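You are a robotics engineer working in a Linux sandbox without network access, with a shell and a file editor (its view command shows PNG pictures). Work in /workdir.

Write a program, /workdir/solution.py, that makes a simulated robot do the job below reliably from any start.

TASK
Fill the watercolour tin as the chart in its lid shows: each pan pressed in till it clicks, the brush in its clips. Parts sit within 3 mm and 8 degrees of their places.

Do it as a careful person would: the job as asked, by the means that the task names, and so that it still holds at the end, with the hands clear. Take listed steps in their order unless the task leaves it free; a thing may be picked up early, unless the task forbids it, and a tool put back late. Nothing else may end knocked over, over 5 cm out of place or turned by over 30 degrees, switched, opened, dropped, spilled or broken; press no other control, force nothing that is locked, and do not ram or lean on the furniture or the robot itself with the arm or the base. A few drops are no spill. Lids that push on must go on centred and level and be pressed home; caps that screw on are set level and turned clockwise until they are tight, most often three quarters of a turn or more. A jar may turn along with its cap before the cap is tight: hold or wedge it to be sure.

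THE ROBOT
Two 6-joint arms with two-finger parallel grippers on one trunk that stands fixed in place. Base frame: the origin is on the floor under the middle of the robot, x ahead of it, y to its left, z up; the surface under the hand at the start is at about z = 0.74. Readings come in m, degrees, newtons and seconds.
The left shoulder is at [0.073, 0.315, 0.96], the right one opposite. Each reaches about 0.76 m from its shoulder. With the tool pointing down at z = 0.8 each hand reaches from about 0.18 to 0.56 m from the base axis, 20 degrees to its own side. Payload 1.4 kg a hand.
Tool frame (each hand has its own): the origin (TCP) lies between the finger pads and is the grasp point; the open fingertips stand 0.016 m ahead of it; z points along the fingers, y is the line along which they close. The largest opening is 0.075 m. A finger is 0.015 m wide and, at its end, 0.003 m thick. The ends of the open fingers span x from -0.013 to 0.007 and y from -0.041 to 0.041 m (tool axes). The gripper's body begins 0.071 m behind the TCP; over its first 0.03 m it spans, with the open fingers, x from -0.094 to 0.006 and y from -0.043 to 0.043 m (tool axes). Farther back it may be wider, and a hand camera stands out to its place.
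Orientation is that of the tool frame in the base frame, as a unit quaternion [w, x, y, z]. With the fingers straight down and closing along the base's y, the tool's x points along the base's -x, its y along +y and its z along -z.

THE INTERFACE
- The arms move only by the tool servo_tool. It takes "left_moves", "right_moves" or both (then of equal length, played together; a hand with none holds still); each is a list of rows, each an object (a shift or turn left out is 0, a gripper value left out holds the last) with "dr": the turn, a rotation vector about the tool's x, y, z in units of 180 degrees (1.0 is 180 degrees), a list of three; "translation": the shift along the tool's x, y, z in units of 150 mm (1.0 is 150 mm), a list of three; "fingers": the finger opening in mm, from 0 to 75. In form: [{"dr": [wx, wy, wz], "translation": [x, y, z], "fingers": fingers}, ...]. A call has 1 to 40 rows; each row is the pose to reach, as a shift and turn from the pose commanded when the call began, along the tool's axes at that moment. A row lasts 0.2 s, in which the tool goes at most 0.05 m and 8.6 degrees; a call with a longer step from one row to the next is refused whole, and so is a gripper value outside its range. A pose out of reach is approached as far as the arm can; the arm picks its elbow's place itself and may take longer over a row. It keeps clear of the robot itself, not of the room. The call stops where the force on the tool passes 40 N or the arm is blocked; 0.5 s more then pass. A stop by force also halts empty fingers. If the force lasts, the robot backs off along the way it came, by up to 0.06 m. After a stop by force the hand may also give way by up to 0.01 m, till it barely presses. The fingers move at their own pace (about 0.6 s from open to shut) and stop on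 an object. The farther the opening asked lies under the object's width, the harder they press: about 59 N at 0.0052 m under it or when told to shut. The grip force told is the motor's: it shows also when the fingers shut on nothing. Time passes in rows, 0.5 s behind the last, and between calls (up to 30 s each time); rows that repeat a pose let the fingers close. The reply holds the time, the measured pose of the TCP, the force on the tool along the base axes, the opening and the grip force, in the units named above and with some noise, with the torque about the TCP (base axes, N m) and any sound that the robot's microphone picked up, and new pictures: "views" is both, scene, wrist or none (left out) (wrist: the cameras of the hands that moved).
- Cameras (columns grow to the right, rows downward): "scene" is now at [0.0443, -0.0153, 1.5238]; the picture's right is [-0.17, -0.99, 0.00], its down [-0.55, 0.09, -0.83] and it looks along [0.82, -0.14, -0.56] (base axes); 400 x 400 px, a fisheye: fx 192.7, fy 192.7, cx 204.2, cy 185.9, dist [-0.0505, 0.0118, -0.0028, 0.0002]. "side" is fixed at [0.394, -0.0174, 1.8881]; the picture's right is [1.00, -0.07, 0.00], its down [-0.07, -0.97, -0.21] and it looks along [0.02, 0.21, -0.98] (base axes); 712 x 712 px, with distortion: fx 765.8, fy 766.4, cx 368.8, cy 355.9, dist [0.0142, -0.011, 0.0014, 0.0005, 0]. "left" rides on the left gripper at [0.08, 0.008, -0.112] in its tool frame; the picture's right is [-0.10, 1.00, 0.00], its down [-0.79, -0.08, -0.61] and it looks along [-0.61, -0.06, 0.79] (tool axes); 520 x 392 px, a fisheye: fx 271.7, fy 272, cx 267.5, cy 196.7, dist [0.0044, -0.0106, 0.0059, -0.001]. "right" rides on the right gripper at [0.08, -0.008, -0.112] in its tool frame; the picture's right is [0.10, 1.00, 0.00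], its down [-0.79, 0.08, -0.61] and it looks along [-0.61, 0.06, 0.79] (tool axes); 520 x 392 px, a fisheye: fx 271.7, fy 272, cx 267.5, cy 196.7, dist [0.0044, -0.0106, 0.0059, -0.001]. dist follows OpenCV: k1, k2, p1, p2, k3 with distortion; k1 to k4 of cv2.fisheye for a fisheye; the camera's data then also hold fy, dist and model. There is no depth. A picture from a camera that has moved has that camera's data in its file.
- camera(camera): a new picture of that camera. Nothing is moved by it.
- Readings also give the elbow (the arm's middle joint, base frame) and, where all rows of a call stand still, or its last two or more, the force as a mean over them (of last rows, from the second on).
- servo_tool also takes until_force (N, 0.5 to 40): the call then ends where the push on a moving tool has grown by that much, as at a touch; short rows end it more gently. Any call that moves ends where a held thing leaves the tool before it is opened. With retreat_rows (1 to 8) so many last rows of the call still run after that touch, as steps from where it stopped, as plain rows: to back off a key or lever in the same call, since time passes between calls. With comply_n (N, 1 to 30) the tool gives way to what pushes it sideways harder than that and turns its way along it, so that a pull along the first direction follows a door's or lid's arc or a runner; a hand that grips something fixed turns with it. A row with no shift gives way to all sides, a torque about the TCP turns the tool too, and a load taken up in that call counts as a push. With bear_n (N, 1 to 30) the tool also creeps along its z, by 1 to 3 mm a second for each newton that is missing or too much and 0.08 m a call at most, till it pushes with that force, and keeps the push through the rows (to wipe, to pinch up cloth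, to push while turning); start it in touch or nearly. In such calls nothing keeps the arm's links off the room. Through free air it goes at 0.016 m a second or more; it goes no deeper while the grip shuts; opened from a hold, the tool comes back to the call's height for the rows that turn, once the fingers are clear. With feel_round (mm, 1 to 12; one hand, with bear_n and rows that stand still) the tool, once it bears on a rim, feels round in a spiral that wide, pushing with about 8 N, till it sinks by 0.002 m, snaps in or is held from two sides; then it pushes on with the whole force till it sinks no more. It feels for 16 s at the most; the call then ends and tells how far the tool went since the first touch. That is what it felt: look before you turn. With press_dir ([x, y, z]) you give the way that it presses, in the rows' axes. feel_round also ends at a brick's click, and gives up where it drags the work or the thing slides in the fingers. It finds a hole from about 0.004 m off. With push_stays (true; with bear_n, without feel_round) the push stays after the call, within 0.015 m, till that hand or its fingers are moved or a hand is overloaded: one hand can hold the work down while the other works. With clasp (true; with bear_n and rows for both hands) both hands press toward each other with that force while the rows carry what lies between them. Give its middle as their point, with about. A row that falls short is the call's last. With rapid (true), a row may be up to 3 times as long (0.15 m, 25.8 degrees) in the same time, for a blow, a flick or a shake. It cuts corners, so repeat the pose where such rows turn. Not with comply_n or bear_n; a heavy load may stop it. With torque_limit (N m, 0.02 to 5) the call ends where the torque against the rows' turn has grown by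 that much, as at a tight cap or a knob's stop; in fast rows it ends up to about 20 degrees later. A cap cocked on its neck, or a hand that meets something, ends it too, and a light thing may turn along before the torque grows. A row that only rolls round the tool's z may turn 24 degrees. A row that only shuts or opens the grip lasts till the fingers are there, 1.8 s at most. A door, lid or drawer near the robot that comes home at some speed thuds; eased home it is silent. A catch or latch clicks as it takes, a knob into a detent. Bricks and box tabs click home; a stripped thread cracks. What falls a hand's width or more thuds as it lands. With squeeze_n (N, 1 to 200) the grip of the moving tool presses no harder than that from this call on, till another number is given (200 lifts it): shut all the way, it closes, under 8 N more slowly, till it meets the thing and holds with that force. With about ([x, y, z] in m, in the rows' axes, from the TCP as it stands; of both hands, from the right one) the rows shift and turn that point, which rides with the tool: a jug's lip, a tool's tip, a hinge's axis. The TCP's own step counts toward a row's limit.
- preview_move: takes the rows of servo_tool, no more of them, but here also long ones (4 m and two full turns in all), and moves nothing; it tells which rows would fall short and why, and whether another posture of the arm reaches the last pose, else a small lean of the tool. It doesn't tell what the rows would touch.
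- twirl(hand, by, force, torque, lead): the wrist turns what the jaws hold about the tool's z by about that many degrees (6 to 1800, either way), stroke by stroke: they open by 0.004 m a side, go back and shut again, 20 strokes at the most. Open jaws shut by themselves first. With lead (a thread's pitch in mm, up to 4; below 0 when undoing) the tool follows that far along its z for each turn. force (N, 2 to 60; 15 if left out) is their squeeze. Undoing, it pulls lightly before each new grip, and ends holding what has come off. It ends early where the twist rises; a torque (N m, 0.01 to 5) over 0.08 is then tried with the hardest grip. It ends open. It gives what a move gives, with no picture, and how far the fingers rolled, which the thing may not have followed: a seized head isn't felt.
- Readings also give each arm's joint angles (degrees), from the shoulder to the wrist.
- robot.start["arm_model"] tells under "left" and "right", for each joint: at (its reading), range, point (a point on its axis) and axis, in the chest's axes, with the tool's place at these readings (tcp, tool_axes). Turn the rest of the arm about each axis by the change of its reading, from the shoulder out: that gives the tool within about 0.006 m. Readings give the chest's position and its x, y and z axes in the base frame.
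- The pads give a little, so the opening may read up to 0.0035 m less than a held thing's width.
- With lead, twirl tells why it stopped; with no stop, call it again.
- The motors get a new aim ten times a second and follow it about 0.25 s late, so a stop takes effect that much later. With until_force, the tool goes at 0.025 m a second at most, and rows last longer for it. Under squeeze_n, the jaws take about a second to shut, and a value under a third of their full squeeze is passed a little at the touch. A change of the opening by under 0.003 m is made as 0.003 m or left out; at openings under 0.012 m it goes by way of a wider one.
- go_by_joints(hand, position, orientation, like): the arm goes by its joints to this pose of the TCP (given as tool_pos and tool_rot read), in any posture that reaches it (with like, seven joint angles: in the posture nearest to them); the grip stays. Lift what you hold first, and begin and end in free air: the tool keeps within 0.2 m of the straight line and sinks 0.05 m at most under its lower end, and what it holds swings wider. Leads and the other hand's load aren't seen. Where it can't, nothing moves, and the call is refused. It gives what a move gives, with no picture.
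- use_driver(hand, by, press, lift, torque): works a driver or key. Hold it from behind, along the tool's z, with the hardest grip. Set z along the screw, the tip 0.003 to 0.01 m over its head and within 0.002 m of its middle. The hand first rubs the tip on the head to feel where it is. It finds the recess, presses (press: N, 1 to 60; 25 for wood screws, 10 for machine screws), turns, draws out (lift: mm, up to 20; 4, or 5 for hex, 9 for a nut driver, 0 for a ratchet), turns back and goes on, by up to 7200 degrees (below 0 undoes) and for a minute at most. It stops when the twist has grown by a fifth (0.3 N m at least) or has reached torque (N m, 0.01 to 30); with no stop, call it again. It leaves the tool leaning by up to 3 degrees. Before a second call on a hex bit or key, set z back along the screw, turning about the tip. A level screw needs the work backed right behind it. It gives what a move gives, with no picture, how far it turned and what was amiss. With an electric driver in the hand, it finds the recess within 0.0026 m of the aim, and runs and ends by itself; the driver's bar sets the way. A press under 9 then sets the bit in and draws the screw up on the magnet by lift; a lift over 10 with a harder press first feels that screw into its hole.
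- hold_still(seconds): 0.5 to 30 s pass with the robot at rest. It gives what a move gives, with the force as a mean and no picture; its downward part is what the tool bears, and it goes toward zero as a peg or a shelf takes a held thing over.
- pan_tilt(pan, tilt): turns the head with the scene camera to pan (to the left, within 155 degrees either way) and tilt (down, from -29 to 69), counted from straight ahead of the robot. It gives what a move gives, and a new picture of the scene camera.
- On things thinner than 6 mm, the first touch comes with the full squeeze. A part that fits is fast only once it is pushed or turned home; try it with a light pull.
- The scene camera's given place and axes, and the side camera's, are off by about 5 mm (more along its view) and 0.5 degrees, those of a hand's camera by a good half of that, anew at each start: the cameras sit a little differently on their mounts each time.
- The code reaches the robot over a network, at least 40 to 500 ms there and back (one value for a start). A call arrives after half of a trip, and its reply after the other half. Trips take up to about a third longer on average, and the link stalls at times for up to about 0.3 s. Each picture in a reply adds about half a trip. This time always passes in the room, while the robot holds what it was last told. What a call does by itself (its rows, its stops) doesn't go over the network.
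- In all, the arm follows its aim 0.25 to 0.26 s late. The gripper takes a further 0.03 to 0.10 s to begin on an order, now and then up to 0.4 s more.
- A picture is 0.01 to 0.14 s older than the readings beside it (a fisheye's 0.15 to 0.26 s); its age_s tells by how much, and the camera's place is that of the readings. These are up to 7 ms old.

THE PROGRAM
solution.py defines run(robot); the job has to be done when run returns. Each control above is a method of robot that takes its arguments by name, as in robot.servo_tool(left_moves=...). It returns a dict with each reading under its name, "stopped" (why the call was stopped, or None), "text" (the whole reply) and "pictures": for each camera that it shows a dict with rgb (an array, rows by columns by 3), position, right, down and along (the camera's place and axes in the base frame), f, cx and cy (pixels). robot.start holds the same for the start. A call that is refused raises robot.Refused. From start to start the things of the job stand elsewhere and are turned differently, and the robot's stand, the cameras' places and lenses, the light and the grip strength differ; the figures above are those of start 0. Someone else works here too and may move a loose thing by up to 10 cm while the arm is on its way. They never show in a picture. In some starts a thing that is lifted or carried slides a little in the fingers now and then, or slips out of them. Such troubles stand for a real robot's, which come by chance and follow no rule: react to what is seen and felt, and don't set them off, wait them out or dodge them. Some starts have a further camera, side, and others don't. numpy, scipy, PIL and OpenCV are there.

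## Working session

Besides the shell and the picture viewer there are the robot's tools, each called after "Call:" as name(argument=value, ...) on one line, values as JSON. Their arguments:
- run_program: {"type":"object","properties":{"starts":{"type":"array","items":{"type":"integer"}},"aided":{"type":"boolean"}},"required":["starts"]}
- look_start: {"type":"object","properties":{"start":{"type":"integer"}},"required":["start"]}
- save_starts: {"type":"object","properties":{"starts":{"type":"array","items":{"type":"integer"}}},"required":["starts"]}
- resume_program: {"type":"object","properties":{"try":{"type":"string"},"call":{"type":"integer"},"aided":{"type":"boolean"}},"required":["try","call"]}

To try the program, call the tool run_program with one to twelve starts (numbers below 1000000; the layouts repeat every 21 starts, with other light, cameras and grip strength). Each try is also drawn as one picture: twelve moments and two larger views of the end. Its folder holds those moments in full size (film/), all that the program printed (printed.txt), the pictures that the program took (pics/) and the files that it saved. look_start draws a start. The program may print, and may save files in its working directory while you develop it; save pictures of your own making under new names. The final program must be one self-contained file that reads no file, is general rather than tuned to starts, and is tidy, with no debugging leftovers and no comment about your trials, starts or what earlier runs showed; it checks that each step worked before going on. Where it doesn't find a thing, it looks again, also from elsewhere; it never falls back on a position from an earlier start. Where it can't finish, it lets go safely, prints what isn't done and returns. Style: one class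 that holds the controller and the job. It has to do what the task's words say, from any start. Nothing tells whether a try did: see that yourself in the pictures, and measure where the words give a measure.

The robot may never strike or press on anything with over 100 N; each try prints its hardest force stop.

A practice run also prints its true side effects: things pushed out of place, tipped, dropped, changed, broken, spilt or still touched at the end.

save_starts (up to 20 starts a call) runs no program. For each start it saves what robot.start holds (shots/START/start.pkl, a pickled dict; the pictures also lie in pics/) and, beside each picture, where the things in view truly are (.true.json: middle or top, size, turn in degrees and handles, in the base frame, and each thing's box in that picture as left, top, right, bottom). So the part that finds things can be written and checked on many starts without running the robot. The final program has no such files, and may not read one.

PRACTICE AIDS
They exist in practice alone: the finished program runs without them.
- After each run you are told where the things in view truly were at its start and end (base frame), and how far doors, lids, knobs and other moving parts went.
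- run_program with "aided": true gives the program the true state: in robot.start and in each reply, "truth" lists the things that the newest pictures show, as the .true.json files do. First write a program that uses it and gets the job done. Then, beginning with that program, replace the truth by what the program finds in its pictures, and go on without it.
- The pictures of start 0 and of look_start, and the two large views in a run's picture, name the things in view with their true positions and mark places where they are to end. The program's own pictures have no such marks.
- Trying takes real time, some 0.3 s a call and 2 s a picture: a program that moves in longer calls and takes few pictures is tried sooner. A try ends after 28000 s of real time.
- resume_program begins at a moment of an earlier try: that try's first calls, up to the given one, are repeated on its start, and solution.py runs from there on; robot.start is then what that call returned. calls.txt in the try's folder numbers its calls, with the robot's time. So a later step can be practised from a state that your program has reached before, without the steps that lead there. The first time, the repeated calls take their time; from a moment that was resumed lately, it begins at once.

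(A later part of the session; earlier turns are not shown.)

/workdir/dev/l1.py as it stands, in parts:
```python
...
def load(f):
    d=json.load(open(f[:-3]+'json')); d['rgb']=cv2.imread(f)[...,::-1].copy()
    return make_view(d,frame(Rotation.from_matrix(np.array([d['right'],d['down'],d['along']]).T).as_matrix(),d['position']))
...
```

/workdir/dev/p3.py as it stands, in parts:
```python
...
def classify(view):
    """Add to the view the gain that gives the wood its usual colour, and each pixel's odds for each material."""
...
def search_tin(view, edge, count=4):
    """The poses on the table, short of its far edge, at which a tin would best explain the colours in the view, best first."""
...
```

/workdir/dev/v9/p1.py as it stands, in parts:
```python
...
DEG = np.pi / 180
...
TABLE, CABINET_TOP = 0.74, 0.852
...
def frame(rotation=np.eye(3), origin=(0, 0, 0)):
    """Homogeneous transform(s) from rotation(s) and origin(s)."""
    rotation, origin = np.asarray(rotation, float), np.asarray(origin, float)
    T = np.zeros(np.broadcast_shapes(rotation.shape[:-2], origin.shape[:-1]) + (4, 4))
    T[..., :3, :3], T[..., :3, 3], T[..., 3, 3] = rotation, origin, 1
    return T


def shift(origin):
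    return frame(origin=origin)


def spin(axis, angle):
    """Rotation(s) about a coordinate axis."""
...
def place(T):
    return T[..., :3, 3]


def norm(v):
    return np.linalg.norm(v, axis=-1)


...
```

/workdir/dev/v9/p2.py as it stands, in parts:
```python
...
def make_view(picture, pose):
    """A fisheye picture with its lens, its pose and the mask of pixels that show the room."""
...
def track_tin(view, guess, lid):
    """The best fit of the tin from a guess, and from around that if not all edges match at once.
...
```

```bash
cd /workdir; sed -n 1420,1760p solution.py
```

```text
    def seated_boxes(self):
        return [(self.tin @ GOALS[slot], BRUSH if slot == BRUSH_SLOT else PAN) for slot in self.seated]

    def is_loose(self, sighting):
        """Whether a sighting is of something else than a seated pan."""
        return all(beside(sighting, place(pose)) > 0.004 or turn_between(sighting.pose, pose) > 25 * DEG
                   for pose, _ in self.seated_boxes())

    def take_stock(self, view, around=None):
        """Note the pans and the brush that the view shows, or just those around a point, and forget what has gone."""
        def wanted(points):
            return self.on_table(points) & (True if around is None else norm(points - around) < 0.13)

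        self.see_tin(view)
        table, tray = self.masked(view, False), self.masked(view, True)
        fit = find_brush(tray, wanted) if BRUSH_SLOT not in self.seated else None
        if fit:
            self.note_brush(fit.pose, norm(place(fit.pose) - place(view.pose)))
        brush = [(self.brush.pose, BRUSH)] if self.brush else []
        cover_boxes(table, brush)
        cover_boxes(tray, brush + [(self.tin @ pose, half) for pose, half in TIN_PARTS[:4]])
        sightings = find_pans(table, lambda points: wanted(points) & ~self.in_tin(points))
        sightings += filter(self.is_loose, find_pans(tray, lambda points: wanted(points) & self.in_tin(points)))
        unseen = [pan for pan in self.pans if pan is not self.load]
        for sighting in sightings:
            same = [pan for pan in unseen if beside(sighting, place(pan.pose)) < 0.011
                    and norm(place(pan.pose) - place(sighting.pose)) < 0.025]
            if not same:
                same = [new_pan(sighting.pose)]
                self.pans += same
            unseen = [pan for pan in unseen if pan is not same[0]]
            self.note(same[0], sighting)
        for pan in unseen:
            if wanted(place(pan.pose)[None])[0] and norm(place(pan.pose) - place(view.pose)) < 0.31:
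                twin = any(norm(place(pan.pose) - place(other.pose)) < 0.014 for other in self.pans if other is not pan)
                if twin or not self.measure(pan, view):
                    self.forget(pan)

    def note_brush(self, pose, distance):
        """Keep the closest sighting of the brush, and where the rests are if it lies on them."""
        if not self.brush or distance < self.brush.distance or norm(place(pose) - place(self.brush.pose)) > 0.02:
            self.brush = SimpleNamespace(half=BRUSH, turns=BRUSH_TURNS, pose=pose, distance=distance, tries=0)
            if not self.tries[BRUSH_SLOT] and pose[2, 3] > TABLE + 0.016:
                self.rests = [(pose @ shift((x, 0, -0.01)), np.array([0.004, 0.009, 0.01])) for x in (-0.033, 0.033)]

    def note(self, pan, sighting):
        """Add a sighting to what is known of a pan, which rests at one of a few levels."""
        if pan.flat and resting(sighting.pose)[2] > DEG:
            sighting = judge_pans(sighting.view, refit_pan(sighting.view, resting(sighting.pose)[0])[None])[0]
        pan.sightings = pan.sightings[-6:] + [sighting]
        pose, sightings = fuse(pan.sightings)
        pan.pose, pan.colour = nearest_turn(pose, PAN_TURNS, pan.pose), pan.past + sum(s.colour for s in sightings)
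        eye = place(sighting.view.pose)
        line = unit(place(sightings[-1].pose) - eye)
        point = eye + line * (line @ (place(pose) - eye))
        bottom, tilted = underside(frame(pose[:3, :3], point)), resting(pose)[2] > DEG
        if self.in_tin(point[None])[0]:
            on_others = any(norm(place(other) - point) < 0.022 for other, _ in self.seated_boxes())
            level = np.clip(bottom, 0.005 if tilted else 0.006, 0.017 if on_others else 0.006 if tilted else 0.008)
        else:
            level = min(0, BOARD, key=lambda level: abs(level - bottom) + pan.flat * level)
        pan.pose[:3, 3] = point + (0.7 if tilted else 0.9) * line * (level - bottom) / line[2]
        for slot in set(range(len(WELLS))) - self.seated:
            if self.in_well(pan, slot):
                well = nearest_turn(self.tin @ WELLS[slot], PAN_TURNS, pan.pose)
                limit = np.array([0, 0, 5 * DEG, 0.0015, 0.0015, 0])
                pan.pose = shift(0.002 * UP) @ well @ twist(np.clip(untwist(inverse(well) @ pan.pose), -limit, limit))

    def forget(self, thing):
        self.pans = [pan for pan in self.pans if pan is not thing]
        if thing is self.brush:
            self.brush = None

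    def measure(self, thing, view, confirmed=False):
        """Bring a thing's pose up to date from a close view, unless that is blocked. Tells whether it is still there."""
        at = place(thing.pose)
        inside = self.in_tin(at[None])[0]
        view = self.masked(view, inside)
        if in_sight(view, project(view, apply(thing.pose, CORNERS * thing.half * 0.7))).mean() < 0.5:
            return True
        if thing is self.brush:
            fit = refit_brush(view, thing.pose)
            if fit.sides > 25:
                thing.pose = fit.pose
            return fit.sides > 12
        starts = [thing.pose]
        if thing.sightings and not inside and not thing.flat:
            line = at - place(thing.sightings[-1].view.pose)
            starts = [shift(line * (level - underside(thing.pose)) / line[2]) @ thing.pose for level in (0, BOARD)]
        sightings = [judge_pans(view, refit_pan(view, start, lift=0.0003)[None])[0] for start in starts]
        if confirmed or certainty(thing.colour) > 2.5:
            sightings = [s for s in sightings if s.straight > 0.35 and s.misfit < 0.45]
        else:
            sightings = [s for s in sightings if is_pan(s)]
        sightings += find_pans(view, lambda points: norm(points - at) < 0.02)
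        sightings = [s for s in sightings if beside(s, at) < 0.012 and s.colour[thing.colour.argmin()] < 5]
        if not sightings:
            return False
        costs = [s.cost + 0.3 * (turn_between(s.pose, thing.pose) > 15 * DEG)
                 for s in judge_pans(view, np.array([s.pose for s in sightings]))]
        sighting = sightings[np.argmin(costs)]
        sighting.colour *= 0.4
        self.note(thing, sighting)
        return True

    def lose(self, thing, near, why):
        """Give up what is known of a thing, so that it is looked for anew."""
        self.forget(thing)
        self.plan_search(near)
        raise RuntimeError(why)

    def check_load(self):
        """Make sure that the fingers still hold their load; if it has turned in them, it needs another grasp."""
        load, gap = self.load, self.reply[self.hand + "_finger_gap"]
        if gap < 0.004:
            self.load, self.target = None, load.tool
            self.lose(load, place(self.tool(self.hand)), "the fingers do not hold the thing")
        load.precise &= abs(gap + 0.0015 - width(load, inverse(load.held))) < 0.0035

    def track_load(self, view):
        """See how the load sits in the fingers, and mask it."""
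        load, tool = self.load, self.tool(self.hand)
        guess, across = tool @ load.grasped, np.abs(load.grasped[1, :3]) > 0.7
        spread = np.r_[np.where(across, 0.03 if load is self.brush else 0.01, 0.004), np.where(across, 0.0004, 0.0012)]
        if load is self.brush:
            fit = track_brush(view, guess, spread * (0.01, 0.7, 1, 3, 1, 0.7))
            if fit.sides > 9:
                load.held = inverse(tool) @ fit.pose
        elif unit(place(view.pose) - place(guess)) @ guess[:3, 2] > 0.25:
            fit = track_paint(view, guess, load.colour.argmin(), spread)
            if fit.count > 7:
                load.held = inverse(tool) @ fit.pose
        cover(view, apply(inverse(view.pose) @ tool @ load.held, CORNERS * (load.half + 0.002)), 1)

    # ------------------------------------------------------------ planning

    def obstacles(self, but):
        """Everything that the hand must not touch on its way to a thing, as boxes."""
        room = [(shift((0.5, 0, TABLE - 0.103)), np.array([1, 1, 0.1])),
                (shift((self.edge + 0.195, self.cabinet + 1, 0)), np.array([0.2, 1, CABINET_TOP]))]
        tin = [(self.tin @ pose, half) for pose, half in TIN_PARTS] + self.boxes[1:]
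        return ROBOT_BODY + room + tin + self.seated_boxes() + self.rests + self.loose_boxes(but)

    def rate(self, hand, thing, poses, grasps, extra=0.0, pressing=False):
        """The cost of each grasp (last axis) at each pose of a thing: the lower, the more room and the better the view."""
        tools = poses[..., None, :, :] @ grasps
        q = self.reach(hand, tools)
        slant = np.arccos(np.clip(tools[..., 2, :3] @ (0.55, 0, -0.835), -1, 1)) / DEG
        cost = extra + 3 * np.exp(-np.abs(leeway(q)) / (5 * DEG)) + 3 * np.exp((JOINT_LOW[2] - q[..., 2]) / (10 * DEG))
        lowest = tools[..., 2, 3] + (tools[..., 2, :3] @ HAND_BODY[:, :3].T - HAND_BODY[:, 3]).min(-1)
        fine = (leeway(q) > 3 * DEG) & (lowest > TABLE + 0.003) & (np.abs(tools[..., 2, 1]) < 0.45)
        cost = np.where(fine, cost + (np.maximum(slant - 35, 0) / 20) ** 2 + 8 * tools[..., 2, 1] ** 2, np.inf)
        cost[cost > np.sort(cost, None)[:300][-1]] = np.inf
        boxes, lid = self.obstacles(thing), self.boxes[1:]
        widths = np.array([width(thing, grasp) for grasp in grasps])
        for size in np.unique(widths):
            these = np.isfinite(cost) & (widths == size)
            balls = hand_balls(size + 0.012)
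            path = self.tool(hand, rise(q[these][:, None], np.array([0, 0.012, 0.03, 0.055, 0.085, 0.12])))
            room = clearance(path, balls, boxes).min(1)
            fingers, body = room[:, balls[:, 2] > -0.06].min(1), room[:, balls[:, 2] <= -0.06].min(1)
            body = np.minimum(body, clearance(path, balls, lid).min((1, 2)))
            cost[these] += np.where((fingers > -0.001) & (body > 0.001),
                                    3 * np.exp(-fingers / 0.002) + 8 * np.exp(-body / 0.005), np.inf)
            if pressing:
                shut = clearance(shift(-0.003 * UP) @ path[:, 0], hand_balls(size - 0.002), self.seated_boxes())
                cost[these] += np.exp(-shut.min(1) / 0.0015)
        these = np.isfinite(cost)
        above = self.tool(hand, rise(q[these][:, None], np.array([0.008, 0.03])))
        cost[these] += 2.5 * (clearance(above, SIGHT_LINE, lid).min(2) < 0).sum(1)
        room = self.body_room(hand, rise(q[these][:, None], np.array([0, 0.03, 0.06]))).min(1)
        cost[these] += np.where(room > 0.008, 30 * np.maximum(1 - room / BODY_ROOM, 0) ** 2, np.inf)
        for miss in self.misses:
            off = untwist(inverse(miss) @ tools[these])
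            cost[these] += 4 * np.exp(-(norm(off[:, :3]) / (20 * DEG)) ** 2 - (norm(off[:, 3:]) / 0.03) ** 2)
        if pressing:
            lead = -18 * jacobian(self.base[hand], q[these])[:, 2] / STIFFNESS
            free = self.body_room(hand, q[these] + lead) > 0.008
            cost[these] += np.where(free, norm(lead[:, 3:] / (6 * DEG)) ** 2 + (lead[:, 1] / (7 * DEG)) ** 4, np.inf)
        return cost

    def handy(self, thing):
        """Whether a thing lies so plainly that it can be gripped precisely enough to go straight to its slot."""
        return thing is self.brush or (thing.pose[2, 2] > np.cos(DEG) and not self.in_tin(place(thing.pose)[None])[0])

    def grasps(self, thing, plain, skewed=False):
        """The grasps for a thing, in its own frame, and what speaks against each."""
        if thing is self.brush:
            return BRUSH_GRASPS, 500 * np.abs(BRUSH_GRASPS[:, 1, 3])
        if plain or self.in_tin(place(thing.pose)[None])[0] and thing.pose[2, 2] > 0.9:
            grasps, extra = PAN_GRASPS, 3 * np.abs(PAN_GRASPS[:, 0, 1])
        else:
            axis = np.abs(thing.pose[2, :3]).argmax()
            up, across = np.eye(3)[axis] * np.sign(thing.pose[2, axis]), np.eye(3)[axis - 1]
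            grasps = frame(np.stack([across, np.cross(up, across), up], 1)) @ DEEP_GRASPS
            extra = np.zeros(len(grasps))
        if skewed:
            turns, skews = frame(grasps[:, :3, :3]), spin(0, SKEWS[:, :1] * DEG) @ spin(2, SKEWS[:, 1:2] * DEG)
            return (turns @ skews @ inverse(turns) @ grasps).reshape(-1, 4, 4), (extra + SKEWS[:, 2:]).ravel()
        return grasps, extra

    def stops(self, thing, goal):
        """Poses on the free table where a thing can be set down, and the cost of taking it from each to its goal."""
        spots = grid(self.edge - np.array([0.33, 0.295]), np.arange(-0.3, 0.31, 0.05), [TABLE + thing.half[2]])
        room = clearance(shift(spots + 0.02 * UP), np.zeros((1, 4)), self.obstacles(thing)[4:])[:, 0]
        stops = (shift(spots[room > thing.half.max() + 0.02])[:, None] @ spin(2, np.arange(0, 360, 30) * DEG)).reshape(-1, 4, 4)
        grasps, extra = self.grasps(thing, True)
        onward = np.full(len(stops), 30.0)
        for hand in self.base:
            put = self.rate(hand, thing, goal @ thing.turns, grasps, extra, True).min(0)
            best = np.argsort(put)[:2]
            onward = np.minimum(onward, self.rate(hand, thing, stops[:, None] @ thing.turns, grasps[best], put[best]).min((1, 2)))
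        return stops, onward

    def offers(self, thing):
        """For each hand the grasps of a thing where it lies, with their costs; skewed ones only if there is need."""
        offers = []
        for skewed in (False, True):
            grasps, extra = self.grasps(thing, self.handy(thing), skewed)
            for hand in self.base:
                take = self.rate(hand, thing, thing.pose @ thing.turns, grasps, extra + 0.3 * (hand != self.hand))
                offers.append((hand, thing.turns[take.argmin(0)] @ grasps, take.min(0), self.handy(thing) and not skewed))
            if min(take.min() for _, _, take, _ in offers) < 8:
                break
        return offers

    def plan(self, thing):
        """The best hand, grasp and pose to set the thing at: in its slot, or on the table to be taken anew from there.

        If the thing is in the hand already, only the pose is left to choose.
        """
        goal, plans = shift(0.003 * UP) @ self.tin @ GOALS[self.slot], []
        offers = [(self.hand, inverse(thing.held)[None], np.zeros(1), thing.precise)] if self.load else self.offers(thing)

        def consider(hand, grasps, poses, cost, **details):
            *where, which = np.unravel_index(cost.argmin(), cost.shape)
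            plans.append(SimpleNamespace(cost=cost.min(), hand=hand, grasp=grasps[which], pose=poses[tuple(where)], **details))

        for hand, grasps, take, precise in offers:
            poses = goal @ thing.turns
            cost = self.rate(hand, thing, poses, squared(grasps), take + 60 * (not precise), True)
            consider(hand, grasps, poses, cost, final=True, precise=precise)
        if min(plan.cost for plan in plans) > 8:
            stops, onward = self.stops(thing, goal)
            postures = POSTURES[:1 if thing is self.brush else None]
            leans = spin(0, postures[:, 0] * DEG) @ spin(1, postures[:, 1] * DEG)
            leans[:, 2, 3] = np.abs(leans[:, 2, :3]) @ thing.half - thing.half[2] + 0.0015
            poses = stops[:, None, None] @ leans[:, None] @ thing.turns
            for hand, grasps, take, precise in offers if len(stops) else []:
                best = np.argsort(take)[:60]
                extra = 4 + onward[:, None, None, None] + postures[:, 2, None, None] + take[best]
                cost = self.rate(hand, thing, poses, squared(grasps[best]), extra)
                consider(hand, grasps[best], poses, cost, final=False, precise=precise)
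        plan = min(plans, key=lambda plan: plan.cost)
        if not np.isfinite(plan.cost):
            raise RuntimeError("there is no way to take the thing to its place")
        return plan

    def colours(self):
        """The paint that the chart shows for each well."""
        return linear_sum_assignment(self.chart)[1]

    def assign(self):
        """The loose thing for each slot that is still empty, as far as it is known."""
        colours = list(self.colours())
        left = [paint for paint in range(WHITE) if paint not in [colours[slot] for slot in self.seated - {BRUSH_SLOT}]]
        costs = np.array([pan.colour - pan.colour.min() for pan in self.pans]).reshape(-1, WHITE)
        merits = np.array([3 + 0.2 * min(certainty(pan.colour), 25) - 0.2 * pan.tries for pan in self.pans])
        gains = merits[:, None] - costs[:, left] + 0.1 * np.isin(left, colours)
        pairs = [(i, left[k]) for i, k in zip(*linear_sum_assignment(np.maximum(gains, 0), True)) if gains[i, k] > 0]
        known = [paint for i, paint in pairs if certainty(costs[i]) > 2.5]
        no_doubt = not self.lookouts or all(paint in known or paint in colours for paint in left)
        things = {colours.index(paint): self.pans[i] for i, paint in pairs if paint in colours and (paint in known or no_doubt)}
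        if self.brush and BRUSH_SLOT not in self.seated:
            things[BRUSH_SLOT] = self.brush
        return things

    # ------------------------------------------------------------ the steps of the job

    def prepare(self):
        """Calibrate the cameras and the arms on the tin, read its chart and look over the table."""
        for hand in self.base:
            side = 1 if hand == "left" else -1
            reference = backward(self.base[hand], shift((0.44, 0.3 * side, 0.79)) @ DOWN)
            self.learn(lambda state: place(self.tool(hand, reference, state)) - (0.44, 0.3 * side, 0.792), 0.0025 ** 2 * np.eye(3))
            self.use(hand)
            self.find_mount()
        self.use_head()
        for hand in reversed(self.base):
            self.use(hand)
            self.find_tin()
            self.empties += map(tray_light, self.tray_views())
            for x, y in ((0.1, 0.13), (0.24, 0.13), (0.24, 0.29), (0.1, 0.29)):
                self.take_stock(self.look_at((self.edge - x, y if hand == "left" else -y)))
        for roll, along in grid((-100, -50, 0, 50, 100), (-0.05, 0.05)):
            if np.sort(self.chart, 1)[:, 1].min() > 7:
                break
            self.use("left" if self.tin[1, 3] > 0 else "right")
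            self.see_tin(self.look_at(place(self.tin @ shift((along, 0.03, 0))), roll * DEG))
        self.plan_search(place(self.tin))

    def plan_search(self, near):
        """List the places to look at for a missing thing, the nearest first."""
        places = grid(self.edge - np.array([0.08, 0.21, 0.34]), np.arange(-0.4, 0.41, 0.16), (0, 80, -80))
        places = sorted(places, key=lambda at: norm(at[:2] - near[:2]) + 0.15 * (at[2] != 0))
        self.lookouts, self.glances = [(near[0], near[1], roll) for roll in (0, 80, -80)] + places, 3

    def search_tray(self):
        """Look whether a pan that has been lost lies on the seated ones, or in the tray with its paint hidden."""
        things, sightings = self.assign(), []
        lost = [paint for slot, paint in enumerate(self.colours()) if self.tries[slot] and slot not in {*things, *self.seated}]
        if not lost or not self.empties:
            return
        self.pans = [pan for pan in self.pans
                     if any(pan is thing for thing in things.values()) or not self.in_tin(place(pan.pose)[None])[0]]
        for hand in sorted(self.base, key=lambda hand: hand != self.hand):
            self.use(hand)
            for view in self.tray_views():
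                view.sought = lost
                found = find_bare_pans(view, self.empties) + find_pans(view, self.in_tin)
                sightings += [s for s in found if s.straight > 0.6 and s.colour[lost].min() < 3 and self.is_loose(s)]
        sightings.sort(key=lambda sighting: sighting.boxy - sighting.misfit)
        if sightings and sightings[-1].boxy > 0.64:
            best = sightings.pop()
            pan = new_pan(best.pose, lost[best.colour[lost].argmin()])
            pan.sightings = [s for s in sightings if beside(s, place(best.pose)) < 0.015]
            self.note(pan, best)
            self.pans.append(pan)

    def inspect(self, thing):
        """Look at a thing again, from where it would be taken. Gives the thing for the slot, or None if that is full."""
        hand, grasps, take, _ = min(self.offers(thing), key=lambda offer: offer[2].min())
        roll = self.reach(hand, thing.pose @ grasps[take.argmin()])[5]
        if not np.isfinite(take.min()):
            hand, roll = "left" if thing.pose[1, 3] > 0 else "right", (self.tries[self.slot] % 3 - 1) * 70 * DEG
        self.use(hand)
        view = self.look_at(place(thing.pose), roll)
        if thing is self.brush and self.tries[BRUSH_SLOT] > 1 and self.in_clips(view):
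            return self.seat(thing)
        self.take_stock(view, place(thing.pose))
```

```bash
cd /workdir; sed -n 1760,2060p solution.py
```

```text
        self.take_stock(view, place(thing.pose))
        found = self.assign().get(self.slot)
        if not found or norm(place(found.pose) - place(thing.pose)) > 0.05:
            raise RuntimeError("the thing is not where it was, or has another colour")
        return found

    def handle(self, thing):
        """Do with the thing for the present slot what its state calls for."""
        thing.tries += 1
        if thing is self.brush or certainty(thing.colour) > 2.5 or not self.lookouts:
            self.plan_search(place(thing.pose))
        if thing is not self.brush and self.in_well(thing, self.slot):
            if self.pokes[self.slot] < 1 + (self.slot in self.clicked):
                return self.poke(thing)
            if self.slot in self.clicked:
                return self.seat(thing)
        thing = self.inspect(thing)
        if thing:
            self.fetch(thing)

    def approach(self, thing, plan):
        """Bring the open fingers down around a thing, measuring it on the way. Tells whether the plan has held good."""
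        self.use(plan.hand)
        planned, held = thing.pose, inverse(plan.grasp)
        self.head_for(planned @ plan.grasp, 0.035, width(thing, plan.grasp) + 0.012)
        above = np.abs(planned[2, :3]) @ thing.half + planned[2, 3] - apply(planned @ plan.grasp, [0.016 * UP])[0, 2]
        for hover, slack, confirmed in ((min(above, 0.018) + 0.006, 0.002, False), (0.004, 0.001, True)):
            if not self.measure(thing, self.view(), confirmed):
                self.lose(thing, place(planned), "the thing is not where it was")
            change = untwist(inverse(planned) @ thing.pose)
            if norm(change[:3]) > 12 * DEG or norm(change[3:]) > 0.012 or leeway(self.reach(self.hand, thing.pose @ plan.grasp)) < 0:
                return False
            self.line_up(thing.pose, held, hover, slack)
        for attempt in range(2):
            if attempt:
                self.line_up(thing.pose, held, 0.004, 0.001)
            self.sink(thing.pose, held)
            height = (self.tool(self.hand) @ held)[2, 3] - thing.pose[2, 3]
            thing.precise = plan.precise and self.handy(thing) and -0.002 < height < 0.003
            if -0.002 < height < 0.003:
                break
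        if height > 0.005:
            self.misses.append(thing.pose @ plan.grasp)
        return height <= 0.005

    def fetch(self, thing):
        """Take a thing into the fingers."""
        for _ in range(3):
            plan = self.plan(thing)
            if self.approach(thing, plan):
                break
        else:
            raise RuntimeError("the thing lies otherwise than it seemed")
        thing.tool = self.tool(self.hand)
        self.pressed = thing if thing is not self.brush and self.in_well(thing, self.slot) else None
        self.grip(0)
        thing.held = thing.grasped = inverse(squared((inverse(thing.pose) @ thing.tool)[None])[0])
        self.load, self.pressed, thing.attempts, thing.flat, self.pokes[self.slot] = thing, None, 0, False, 0
        if self.slot in self.seated:
            return self.let_go()
        self.check_load()
        if not (self.in_tin(place(thing.pose)[None])[0] and self.lifts_tin()):
            return self.clicked.discard(self.slot)
        if thing is not self.brush and norm(place(thing.pose) - place(self.tin @ WELLS[self.slot])) < WELL_PITCH / 2:
            self.seat(thing)
        self.let_go()

    def lifts_tin(self):
        """Pull lightly at the load. If it is fast and does not come away from the tin, ease off again."""
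        q, tool = self.joints(self.hand), self.tool(self.hand)
        self.follow(list(rise(q, np.linspace(0.003, 0.018, 5))))
        view, spot = self.view(), apply(inverse(self.tin), [place(tool)])
        guesses = self.tin, self.tool(self.hand) @ inverse(tool) @ self.tin
        fit = max((track_tin(view, guess, self.state[LID_STATE]) for guess in guesses), key=lambda fit: fit.score)
        if self.tool(self.hand)[2, 3] - apply(fit.pose if fit.good else self.tin, spot)[0, 2] > 0.005:
            return False
        self.sink(tool, np.eye(4))
        self.loosen_tin(0.003)
        return True

    def deliver(self):
        """Carry the load to its slot and press it home, or set it down on the table for another grasp."""
        thing = self.load
        thing.attempts += 1
        thing.precise &= thing.attempts < 3
        plan = self.plan(thing)
        view = self.look_at(place(plan.pose), self.reach(self.hand, plan.pose @ plan.grasp)[5])
        self.loosen_tin(0.001)
        if not plan.final:
            self.take_stock(view, place(plan.pose))
        elif self.see_tin(view) is None:
            self.find_tin()
        plan = self.plan(thing)
        self.head_for(plan.pose @ plan.grasp, 0.03)
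        if plan.final:
            self.insert(thing, plan.pose)
        else:
            self.line_up(plan.pose, thing.held, 0.008, 0.003)
            self.sink(shift(-0.001 * UP) @ plan.pose, thing.held)
            thing.flat = True
        self.let_go()

    def insert(self, thing, pose):
        """Lower the load into its slot and press on it.

        If a pan catches on an edge, try a little nearer to the camera and a little farther, as distance is seen least
        well, and then with another grasp. If the brush lies off centre, lift it and allow for that.
        """
        self.insertions[self.slot] += 1
        hovers, offset = ((0.016, 0.0015), (0.0085, 0.0008), (0.0085, 0.0007)), np.zeros(3)
        for attempt in range(3):
            self.lower(thing, pose, hovers[attempt > 0:], offset)
            self.check_load()
            if thing is self.brush:
                self.press((6, 11))
                fit = self.see_clips(self.view())
                if not fit or not fit.ends or abs(fit.off) < 0.0015 or attempt == 2:
                    return
                offset = offset - fit.off * self.tin[:3, 0]
            else:
                entered = self.press(CLICK_FORCES)
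                fingers_first = apply(inverse(thing.held), FINGERTIP)[:, 2].min() < -0.001
                if self.slot in self.clicked or fingers_first or (entered and self.insertions[self.slot] % 2 == 0):
                    return
                step = 0.004 if self.insertions[self.slot] % 3 == 0 else 0.0025
                offset = (step if attempt else -step) * unit(self.tool(self.hand)[:3, 0] * (1, 1, 0))
            self.back_off()
        thing.precise = False
        raise RuntimeError("the pan does not go into its well")

    def lower(self, thing, pose, hovers, offset=(0, 0, 0)):
        """Line the hand up over the slot, looking again at each height, and lower it; once more if it strays."""
        self.pressed = None if thing is self.brush else thing
        for tolerance in (0.0025, 0.0035, 0.005):
            for hover, slack in hovers:
                tin = self.see_tin(self.view())
                goal = nearest_turn((self.tin if tin is None else tin) @ GOALS[self.slot], thing.turns, pose)
                if norm(place(goal) - place(pose)) > 0.012:
                    raise RuntimeError("the tin has moved")
                goal = shift(offset) @ goal
                self.line_up(goal, thing.held, hover, slack)
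            self.sink(goal, thing.held)
            if self.slot in self.seated or norm(place(self.tool(self.hand) @ thing.held)[:2] - place(goal)[:2]) < tolerance:
                return
            self.back_off()
            hovers = hovers[-1:]
        raise RuntimeError("the hand keeps straying from the slot")

    def in_well(self, pan, slot):
        """Whether a pan lies in or on a well."""
        off = untwist(inverse(nearest_turn(self.tin @ WELLS[slot], PAN_TURNS, pan.pose)) @ pan.pose)
        return norm(off[3:5]) < 0.0065 and abs(off[5]) < 0.008 and norm(off[:2]) < 35 * DEG and abs(off[2]) < 12 * DEG

    def see_clips(self, view):
        """The brush with how far along its clips it is off its place, if the view shows it in them."""
        tin = self.see_tin(view)
        if tin is None:
            return None
        view.free = view.bare
        fit = track_brush(view, tin @ CLIPS, (1e-5, 1e-5, 0.03, 0.01, 0.003, 0.0002))
        fit.off, aside, _ = place(inverse(tin) @ fit.pose) - place(CLIPS)
        return fit if fit.sides > 12 and abs(aside) < 0.003 else None

    def in_clips(self, view):
        """Whether the view shows the brush in its clips, centred and the right way round."""
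        fit = self.see_clips(view)
        return fit and fit.sides > 25 and fit.ends == 2 and abs(fit.off) < 0.0024

    def poke(self, pan):
        """Press a pan that lies in its well home with the fingertips."""
        self.pokes[self.slot] += 1
        poses = self.tin @ WELLS[self.slot] @ PAN_TURNS
        costs = np.array([self.rate(hand, pan, poses, PAN_POKES, 2.0 * (hand != self.hand), True) for hand in self.base])
        which, turn, tool = np.unravel_index(costs.argmin(), costs.shape)
        if not np.isfinite(costs.min()):
            raise RuntimeError("there is no way to press the pan home")
        self.use(list(self.base)[which])
        pan.held = inverse(PAN_POKES[tool])
        self.head_for(poses[turn] @ PAN_POKES[tool], 0.03, 0.012)
        self.lower(pan, poses[turn], ((0.012, 0.002), (0.008, 0.0012)))
        self.press(CLICK_FORCES)
        self.review(pan)

    def seat(self, thing):
        """Count the thing in the present slot as done. Work on a pan may have upset the brush, if that is in."""
        if BRUSH_SLOT in self.seated:
            self.seated.remove(BRUSH_SLOT)
            self.note_brush(self.tin @ CLIPS, np.inf)
        self.seated.add(self.slot)
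        self.clicked.add(self.slot)
        self.forget(thing)

    def unseat(self, slot):
        """Count a pan that had clicked home as loose again."""
        self.seated.remove(slot)
        self.pokes[slot] = 0
        self.pans.append(new_pan(self.tin @ WELLS[slot], self.colours()[slot]))

    def let_go(self):
        """Open the fingers and see how the load lies then."""
        thing, self.load = self.load, None
        thing.pose = resting(self.tool(self.hand) @ thing.held)[0]
        if self.slot not in self.seated:
            q = self.joints(self.hand)
            self.play([q + self.lead(q, True, 0)])
        self.grip(self.reply[self.hand + "_finger_gap"] + 0.009)
        self.review(thing)

    def review(self, thing):
        """Measure a thing anew after touching it, unless it has clicked home."""
        self.pressed = None
        if self.slot in self.seated:
            return
        self.plan_search(place(thing.pose))
        if thing is self.brush:
            thing.distance = np.inf
        else:
            thing.sightings, thing.past = [], np.minimum(thing.colour - thing.colour.min(), 8)
        view = self.look_at(place(thing.pose), self.joints(self.hand)[5])
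        if thing is self.brush and self.in_clips(view):
            self.seat(thing)
        else:
            self.take_stock(view, place(thing.pose))

    def recover(self):
        """After a failed step: lift the hand, settle its aim and see whether it still has its load."""
        self.pressed = None
        if self.load and self.slot in self.seated:
            self.let_go()
        self.follow(self.climb(self.joints(self.hand)))
        self.anchor(self.hand)
        if self.load:
            self.check_load()

    def advance(self):
        """Do the next piece of work. Tells whether there was any."""
        empty = [slot for slot in range(len(GOALS)) if slot not in self.seated and self.tries[slot] < 16]
        things = self.assign()
        ready = [slot for slot in empty if slot in things and (slot != BRUSH_SLOT or len(empty) == 1 or not self.lookouts)]

        def urgency(slot):
            at = place(things[slot].pose)
            far_side = at[1] * (1 if self.hand == "right" else -1) > 0
            return self.tries[slot] // 4, slot == BRUSH_SLOT, not self.in_tin(at[None])[0], slot != self.slot, far_side

        if self.load:
            self.deliver()
        elif ready and not (self.glances > 0 and self.slot in empty and self.slot not in things):
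            self.slot = min(ready, key=urgency)
            self.tries[self.slot] += 1
            self.handle(things[self.slot])
        elif empty and self.lookouts:
            x, y, roll = self.lookouts.pop(0)
            self.glances -= 1
            if abs(y) > 0.1:
                self.use("left" if y > 0 else "right")
            self.take_stock(self.look_at((x, y), roll * DEG))
            if (self.glances == 0 and self.tries[self.slot or 0] % 4) or not self.lookouts:
                self.search_tray()
        else:
            return False
        return True

    def attempt(self, step, *arguments):
        """Take a step, first recovering if the last one failed. Gives its result, or True if it fails."""
        self.target = None
        try:
            if self.failed and self.hand:
                self.recover()
            self.failed = False
            return step(*arguments)
        except (RuntimeError, ValueError, self.robot.Refused) as trouble:
            print("A step failed:", trouble)
            self.misses += [] if self.target is None else [self.target]
            self.failed = True
            return True

    def set_aside(self):
        """Put the load down on the table."""
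        if self.load:
            self.load.attempts = 3
            self.deliver()

    def run(self):
        for _ in range(3):
            if not self.attempt(self.prepare):
                break
        for _ in range(0 if self.failed else 150):
            if not self.attempt(self.advance):
                break
        for step in (self.set_aside, lambda: self.use(None)):
            if self.attempt(step):
                self.attempt(step)
        names = [NAMES[paint] + " pan" for paint in self.colours()] + ["brush"]
        missing = [name for slot, name in enumerate(names) if slot not in self.seated]
        print("Not in place: " + ", ".join(missing) if missing else "The tin is filled.")


def run(robot):
    Job(robot).run()
```

```bash
cd /workdir; cat dev/pm.py; ls runs/051_start401/pics | wc -l; ls runs/051_start401/pics | head -8; cat runs/051_start401/pics/$(ls runs/051_start401/pics | grep json | sed -n 20p)
```

```text
import sys,glob,cv2,numpy as np,json
run,a,b=sys.argv[1],int(sys.argv[2]),int(sys.argv[3]); w=int(sys.argv[4]) if len(sys.argv)>4 else 320; step=int(sys.argv[5]) if len(sys.argv)>5 else 1
fs=sorted((int(f.split('/')[-1].split('_')[0]),f) for f in glob.glob(f'/workdir/runs/{run}/pics/*.png'))
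ims=[]
for n,f in [x for x in fs if a<=x[0]<=b][::step]:
    im=cv2.resize(cv2.imread(f),(w,int(w*392/520)),interpolation=cv2.INTER_AREA); p=json.load(open(f[:-3]+'json'))['position']
    cv2.putText(im,f.split('/')[-1][:-4]+' %d %d %d'%tuple(np.array(p)*1e3),(3,14),0,.45,(255,0,255),1); ims.append(im)
cols=1600//w
while len(ims)%cols: ims.append(np.zeros_like(ims[0]))
cv2.imwrite('/workdir/dev/m1.png',np.vstack([np.hstack(ims[i:i+cols]) for i in range(0,len(ims),cols)]))
246
000_left.json
000_left.png
000_right.json
000_right.png
000_scene.json
000_scene.png
000_side.json
000_side.png
{"position": [0.298, 0.1209, 0.9531], "right": [0.6315, 0.7753, 0.0113], "down": [0.27, -0.2335, 0.9341], "along": [0.7268, -0.5868, -0.3567], "f": 271.7, "cx": 267.5, "cy": 196.7, "fy": 272.0, "dist": [0.0044, -0.0106, 0.0059, -0.001], "model": "fisheye", "age_s": 0.232}
```

```bash
cd /workdir/dev; cat > lidtr.py <<'E'
import sys,glob,json,cv2,numpy as np
from p4 import *
run=sys.argv[1]; tx,ty,ta=map(float,sys.argv[2:5])
tin=shift((tx,ty,TABLE))@spin(2,ta*DEG)
fs=sorted((int(f.split('/')[-1].split('_')[0]),f) for f in glob.glob(f'/workdir/runs/{run}/pics/*.png') if 'scene' not in f and 'side' not in f)
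for n,f in fs:
    p=json.load(open(f[:-3]+'json')); p['rgb']=cv2.imread(f)[...,::-1].copy()
    R=Rotation.from_matrix(np.array([p['right'],p['down'],p['along']]).T).as_matrix()
    v=make_view(p,frame(R,p['position']))
    if norm(place(v.pose)-place(tin))>0.3: continue
    classify(v)
    best=None
    for g in search_tin(v,0.66,2):
        for lid in (0,7,14):
            fit=track_tin(v,g,lid*DEG)
            if best is None or fit.score>best.score: best=fit
    if best.good: print(f.split('/')[-1],np.round(place(v.pose),3),best.count,best.shown,'lid %.1f'%(best.lid/DEG),flush=True)
E
OPENBLAS_NUM_THREADS=1 timeout 550 python lidtr.py 051_start401 0.455 0.005 164
```

```text
021_right.png [ 0.369 -0.063  0.983] 220 241 lid 0.5
024_right.png [ 0.457 -0.051  1.   ] 176 183 lid 0.9
029_right.png [0.408 0.024 1.002] 209 236 lid 0.1
048_left.png [0.37  0.07  0.992] 243 267 lid 0.3
051_left.png [ 0.353 -0.031  1.005] 237 252 lid 0.2
054_left.png [0.298 0.121 0.953] 222 247 lid -0.3
057_left.png [0.499 0.086 0.997] 209 280 lid 0.8
060_left.png [0.432 0.174 0.984] 196 214 lid -0.5
085_left.png [0.38  0.038 0.985] 173 173 lid 0.6
087_left.png [0.413 0.006 0.88 ] 129 149 lid 0.4
168_right.png [ 0.38  -0.021  1.01 ] 185 216 lid 0.9
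170_right.png [0.38  0.006 0.895] 146 207 lid 1.5
174_right.png [0.388 0.005 0.883] 148 201 lid 1.1
188_right.png [ 0.384 -0.091  0.999] 50 51 lid 0.0
235_right.png [0.364 0.01  1.013] 184 244 lid 16.7
245_right.png [ 0.383 -0.078  0.991] 67 81 lid 0.0
321_right.png [ 0.354 -0.014  1.006] 135 204 lid 15.4
416_left.png [0.35  0.022 1.005] 185 244 lid 16.2
418_left.png [0.349 0.025 0.905] 42 52 lid 0.0
519_right.png [0.345 0.015 1.008] 192 252 lid 14.7
538_right.png [0.353 0.017 0.998] 180 244 lid 14.1
```

```bash
cd /workdir/dev; python pm.py 051_start401 160 236 400; sed -n 140,215p ../runs/051_start401/calls.txt | tr '\n' ';'
```

```text
140 415.0 s servo_tool;141 417.0 s servo_tool;142 418.8 s servo_tool;143 420.6 s servo_tool;144 422.7 s servo_tool;145 424.3 s servo_tool;146 427.3 s servo_tool;147 428.3 s go_by_joints;148 431.8 s servo_tool;149 432.8 s servo_tool;150 445.2 s servo_tool;151 446.3 s servo_tool;152 451.4 s servo_tool;153 455.0 s servo_tool;154 456.1 s servo_tool;155 459.9 s servo_tool;156 462.4 s servo_tool;157 463.6 s servo_tool;158 467.2 s servo_tool;159 468.3 s go_by_joints;160 472.7 s servo_tool;161 473.7 s servo_tool;162 479.3 s servo_tool;163 484.1 s servo_tool;164 487.7 s servo_tool;165 488.8 s servo_tool;166 490.0 s servo_tool;167 492.4 s servo_tool;168 493.4 s go_by_joints;169 497.1 s servo_tool;170 498.1 s servo_tool;171 502.4 s servo_tool;172 503.5 s servo_tool;173 508.0 s servo_tool;174 509.0 s servo_tool;175 514.6 s servo_tool;176 515.6 s servo_tool;177 519.5 s servo_tool;178 522.7 s servo_tool;179 524.0 s servo_tool;180 526.8 s servo_tool;181 527.8 s go_by_joints;182 532.3 s servo_tool;183 533.3 s servo_tool;184 539.7 s servo_tool;185 540.8 s servo_tool;186 548.6 s servo_tool;187 549.9 s pan_tilt;188 551.4 s go_by_joints;189 557.9 s servo_tool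;190 558.9 s servo_tool;191 568.1 s servo_tool;192 569.1 s servo_tool;193 577.5 s servo_tool;194 578.8 s pan_tilt;195 580.3 s go_by_joints;196 586.2 s servo_tool;197 587.2 s servo_tool;198 595.8 s servo_tool;199 597.1 s pan_tilt;200 598.7 s go_by_joints;201 604.5 s servo_tool;202 605.5 s servo_tool;203 613.5 s servo_tool;204 614.8 s pan_tilt;205 616.4 s go_by_joints;206 622.1 s servo_tool;207 623.1 s servo_tool;208 631.0 s servo_tool;209 632.1 s servo_tool;210 642.4 s servo_tool;211 643.4 s servo_tool;212 650.8 s servo_tool;213 651.8 s servo_tool;214 656.5 s servo_tool;215 660.0 s servo_tool;
```

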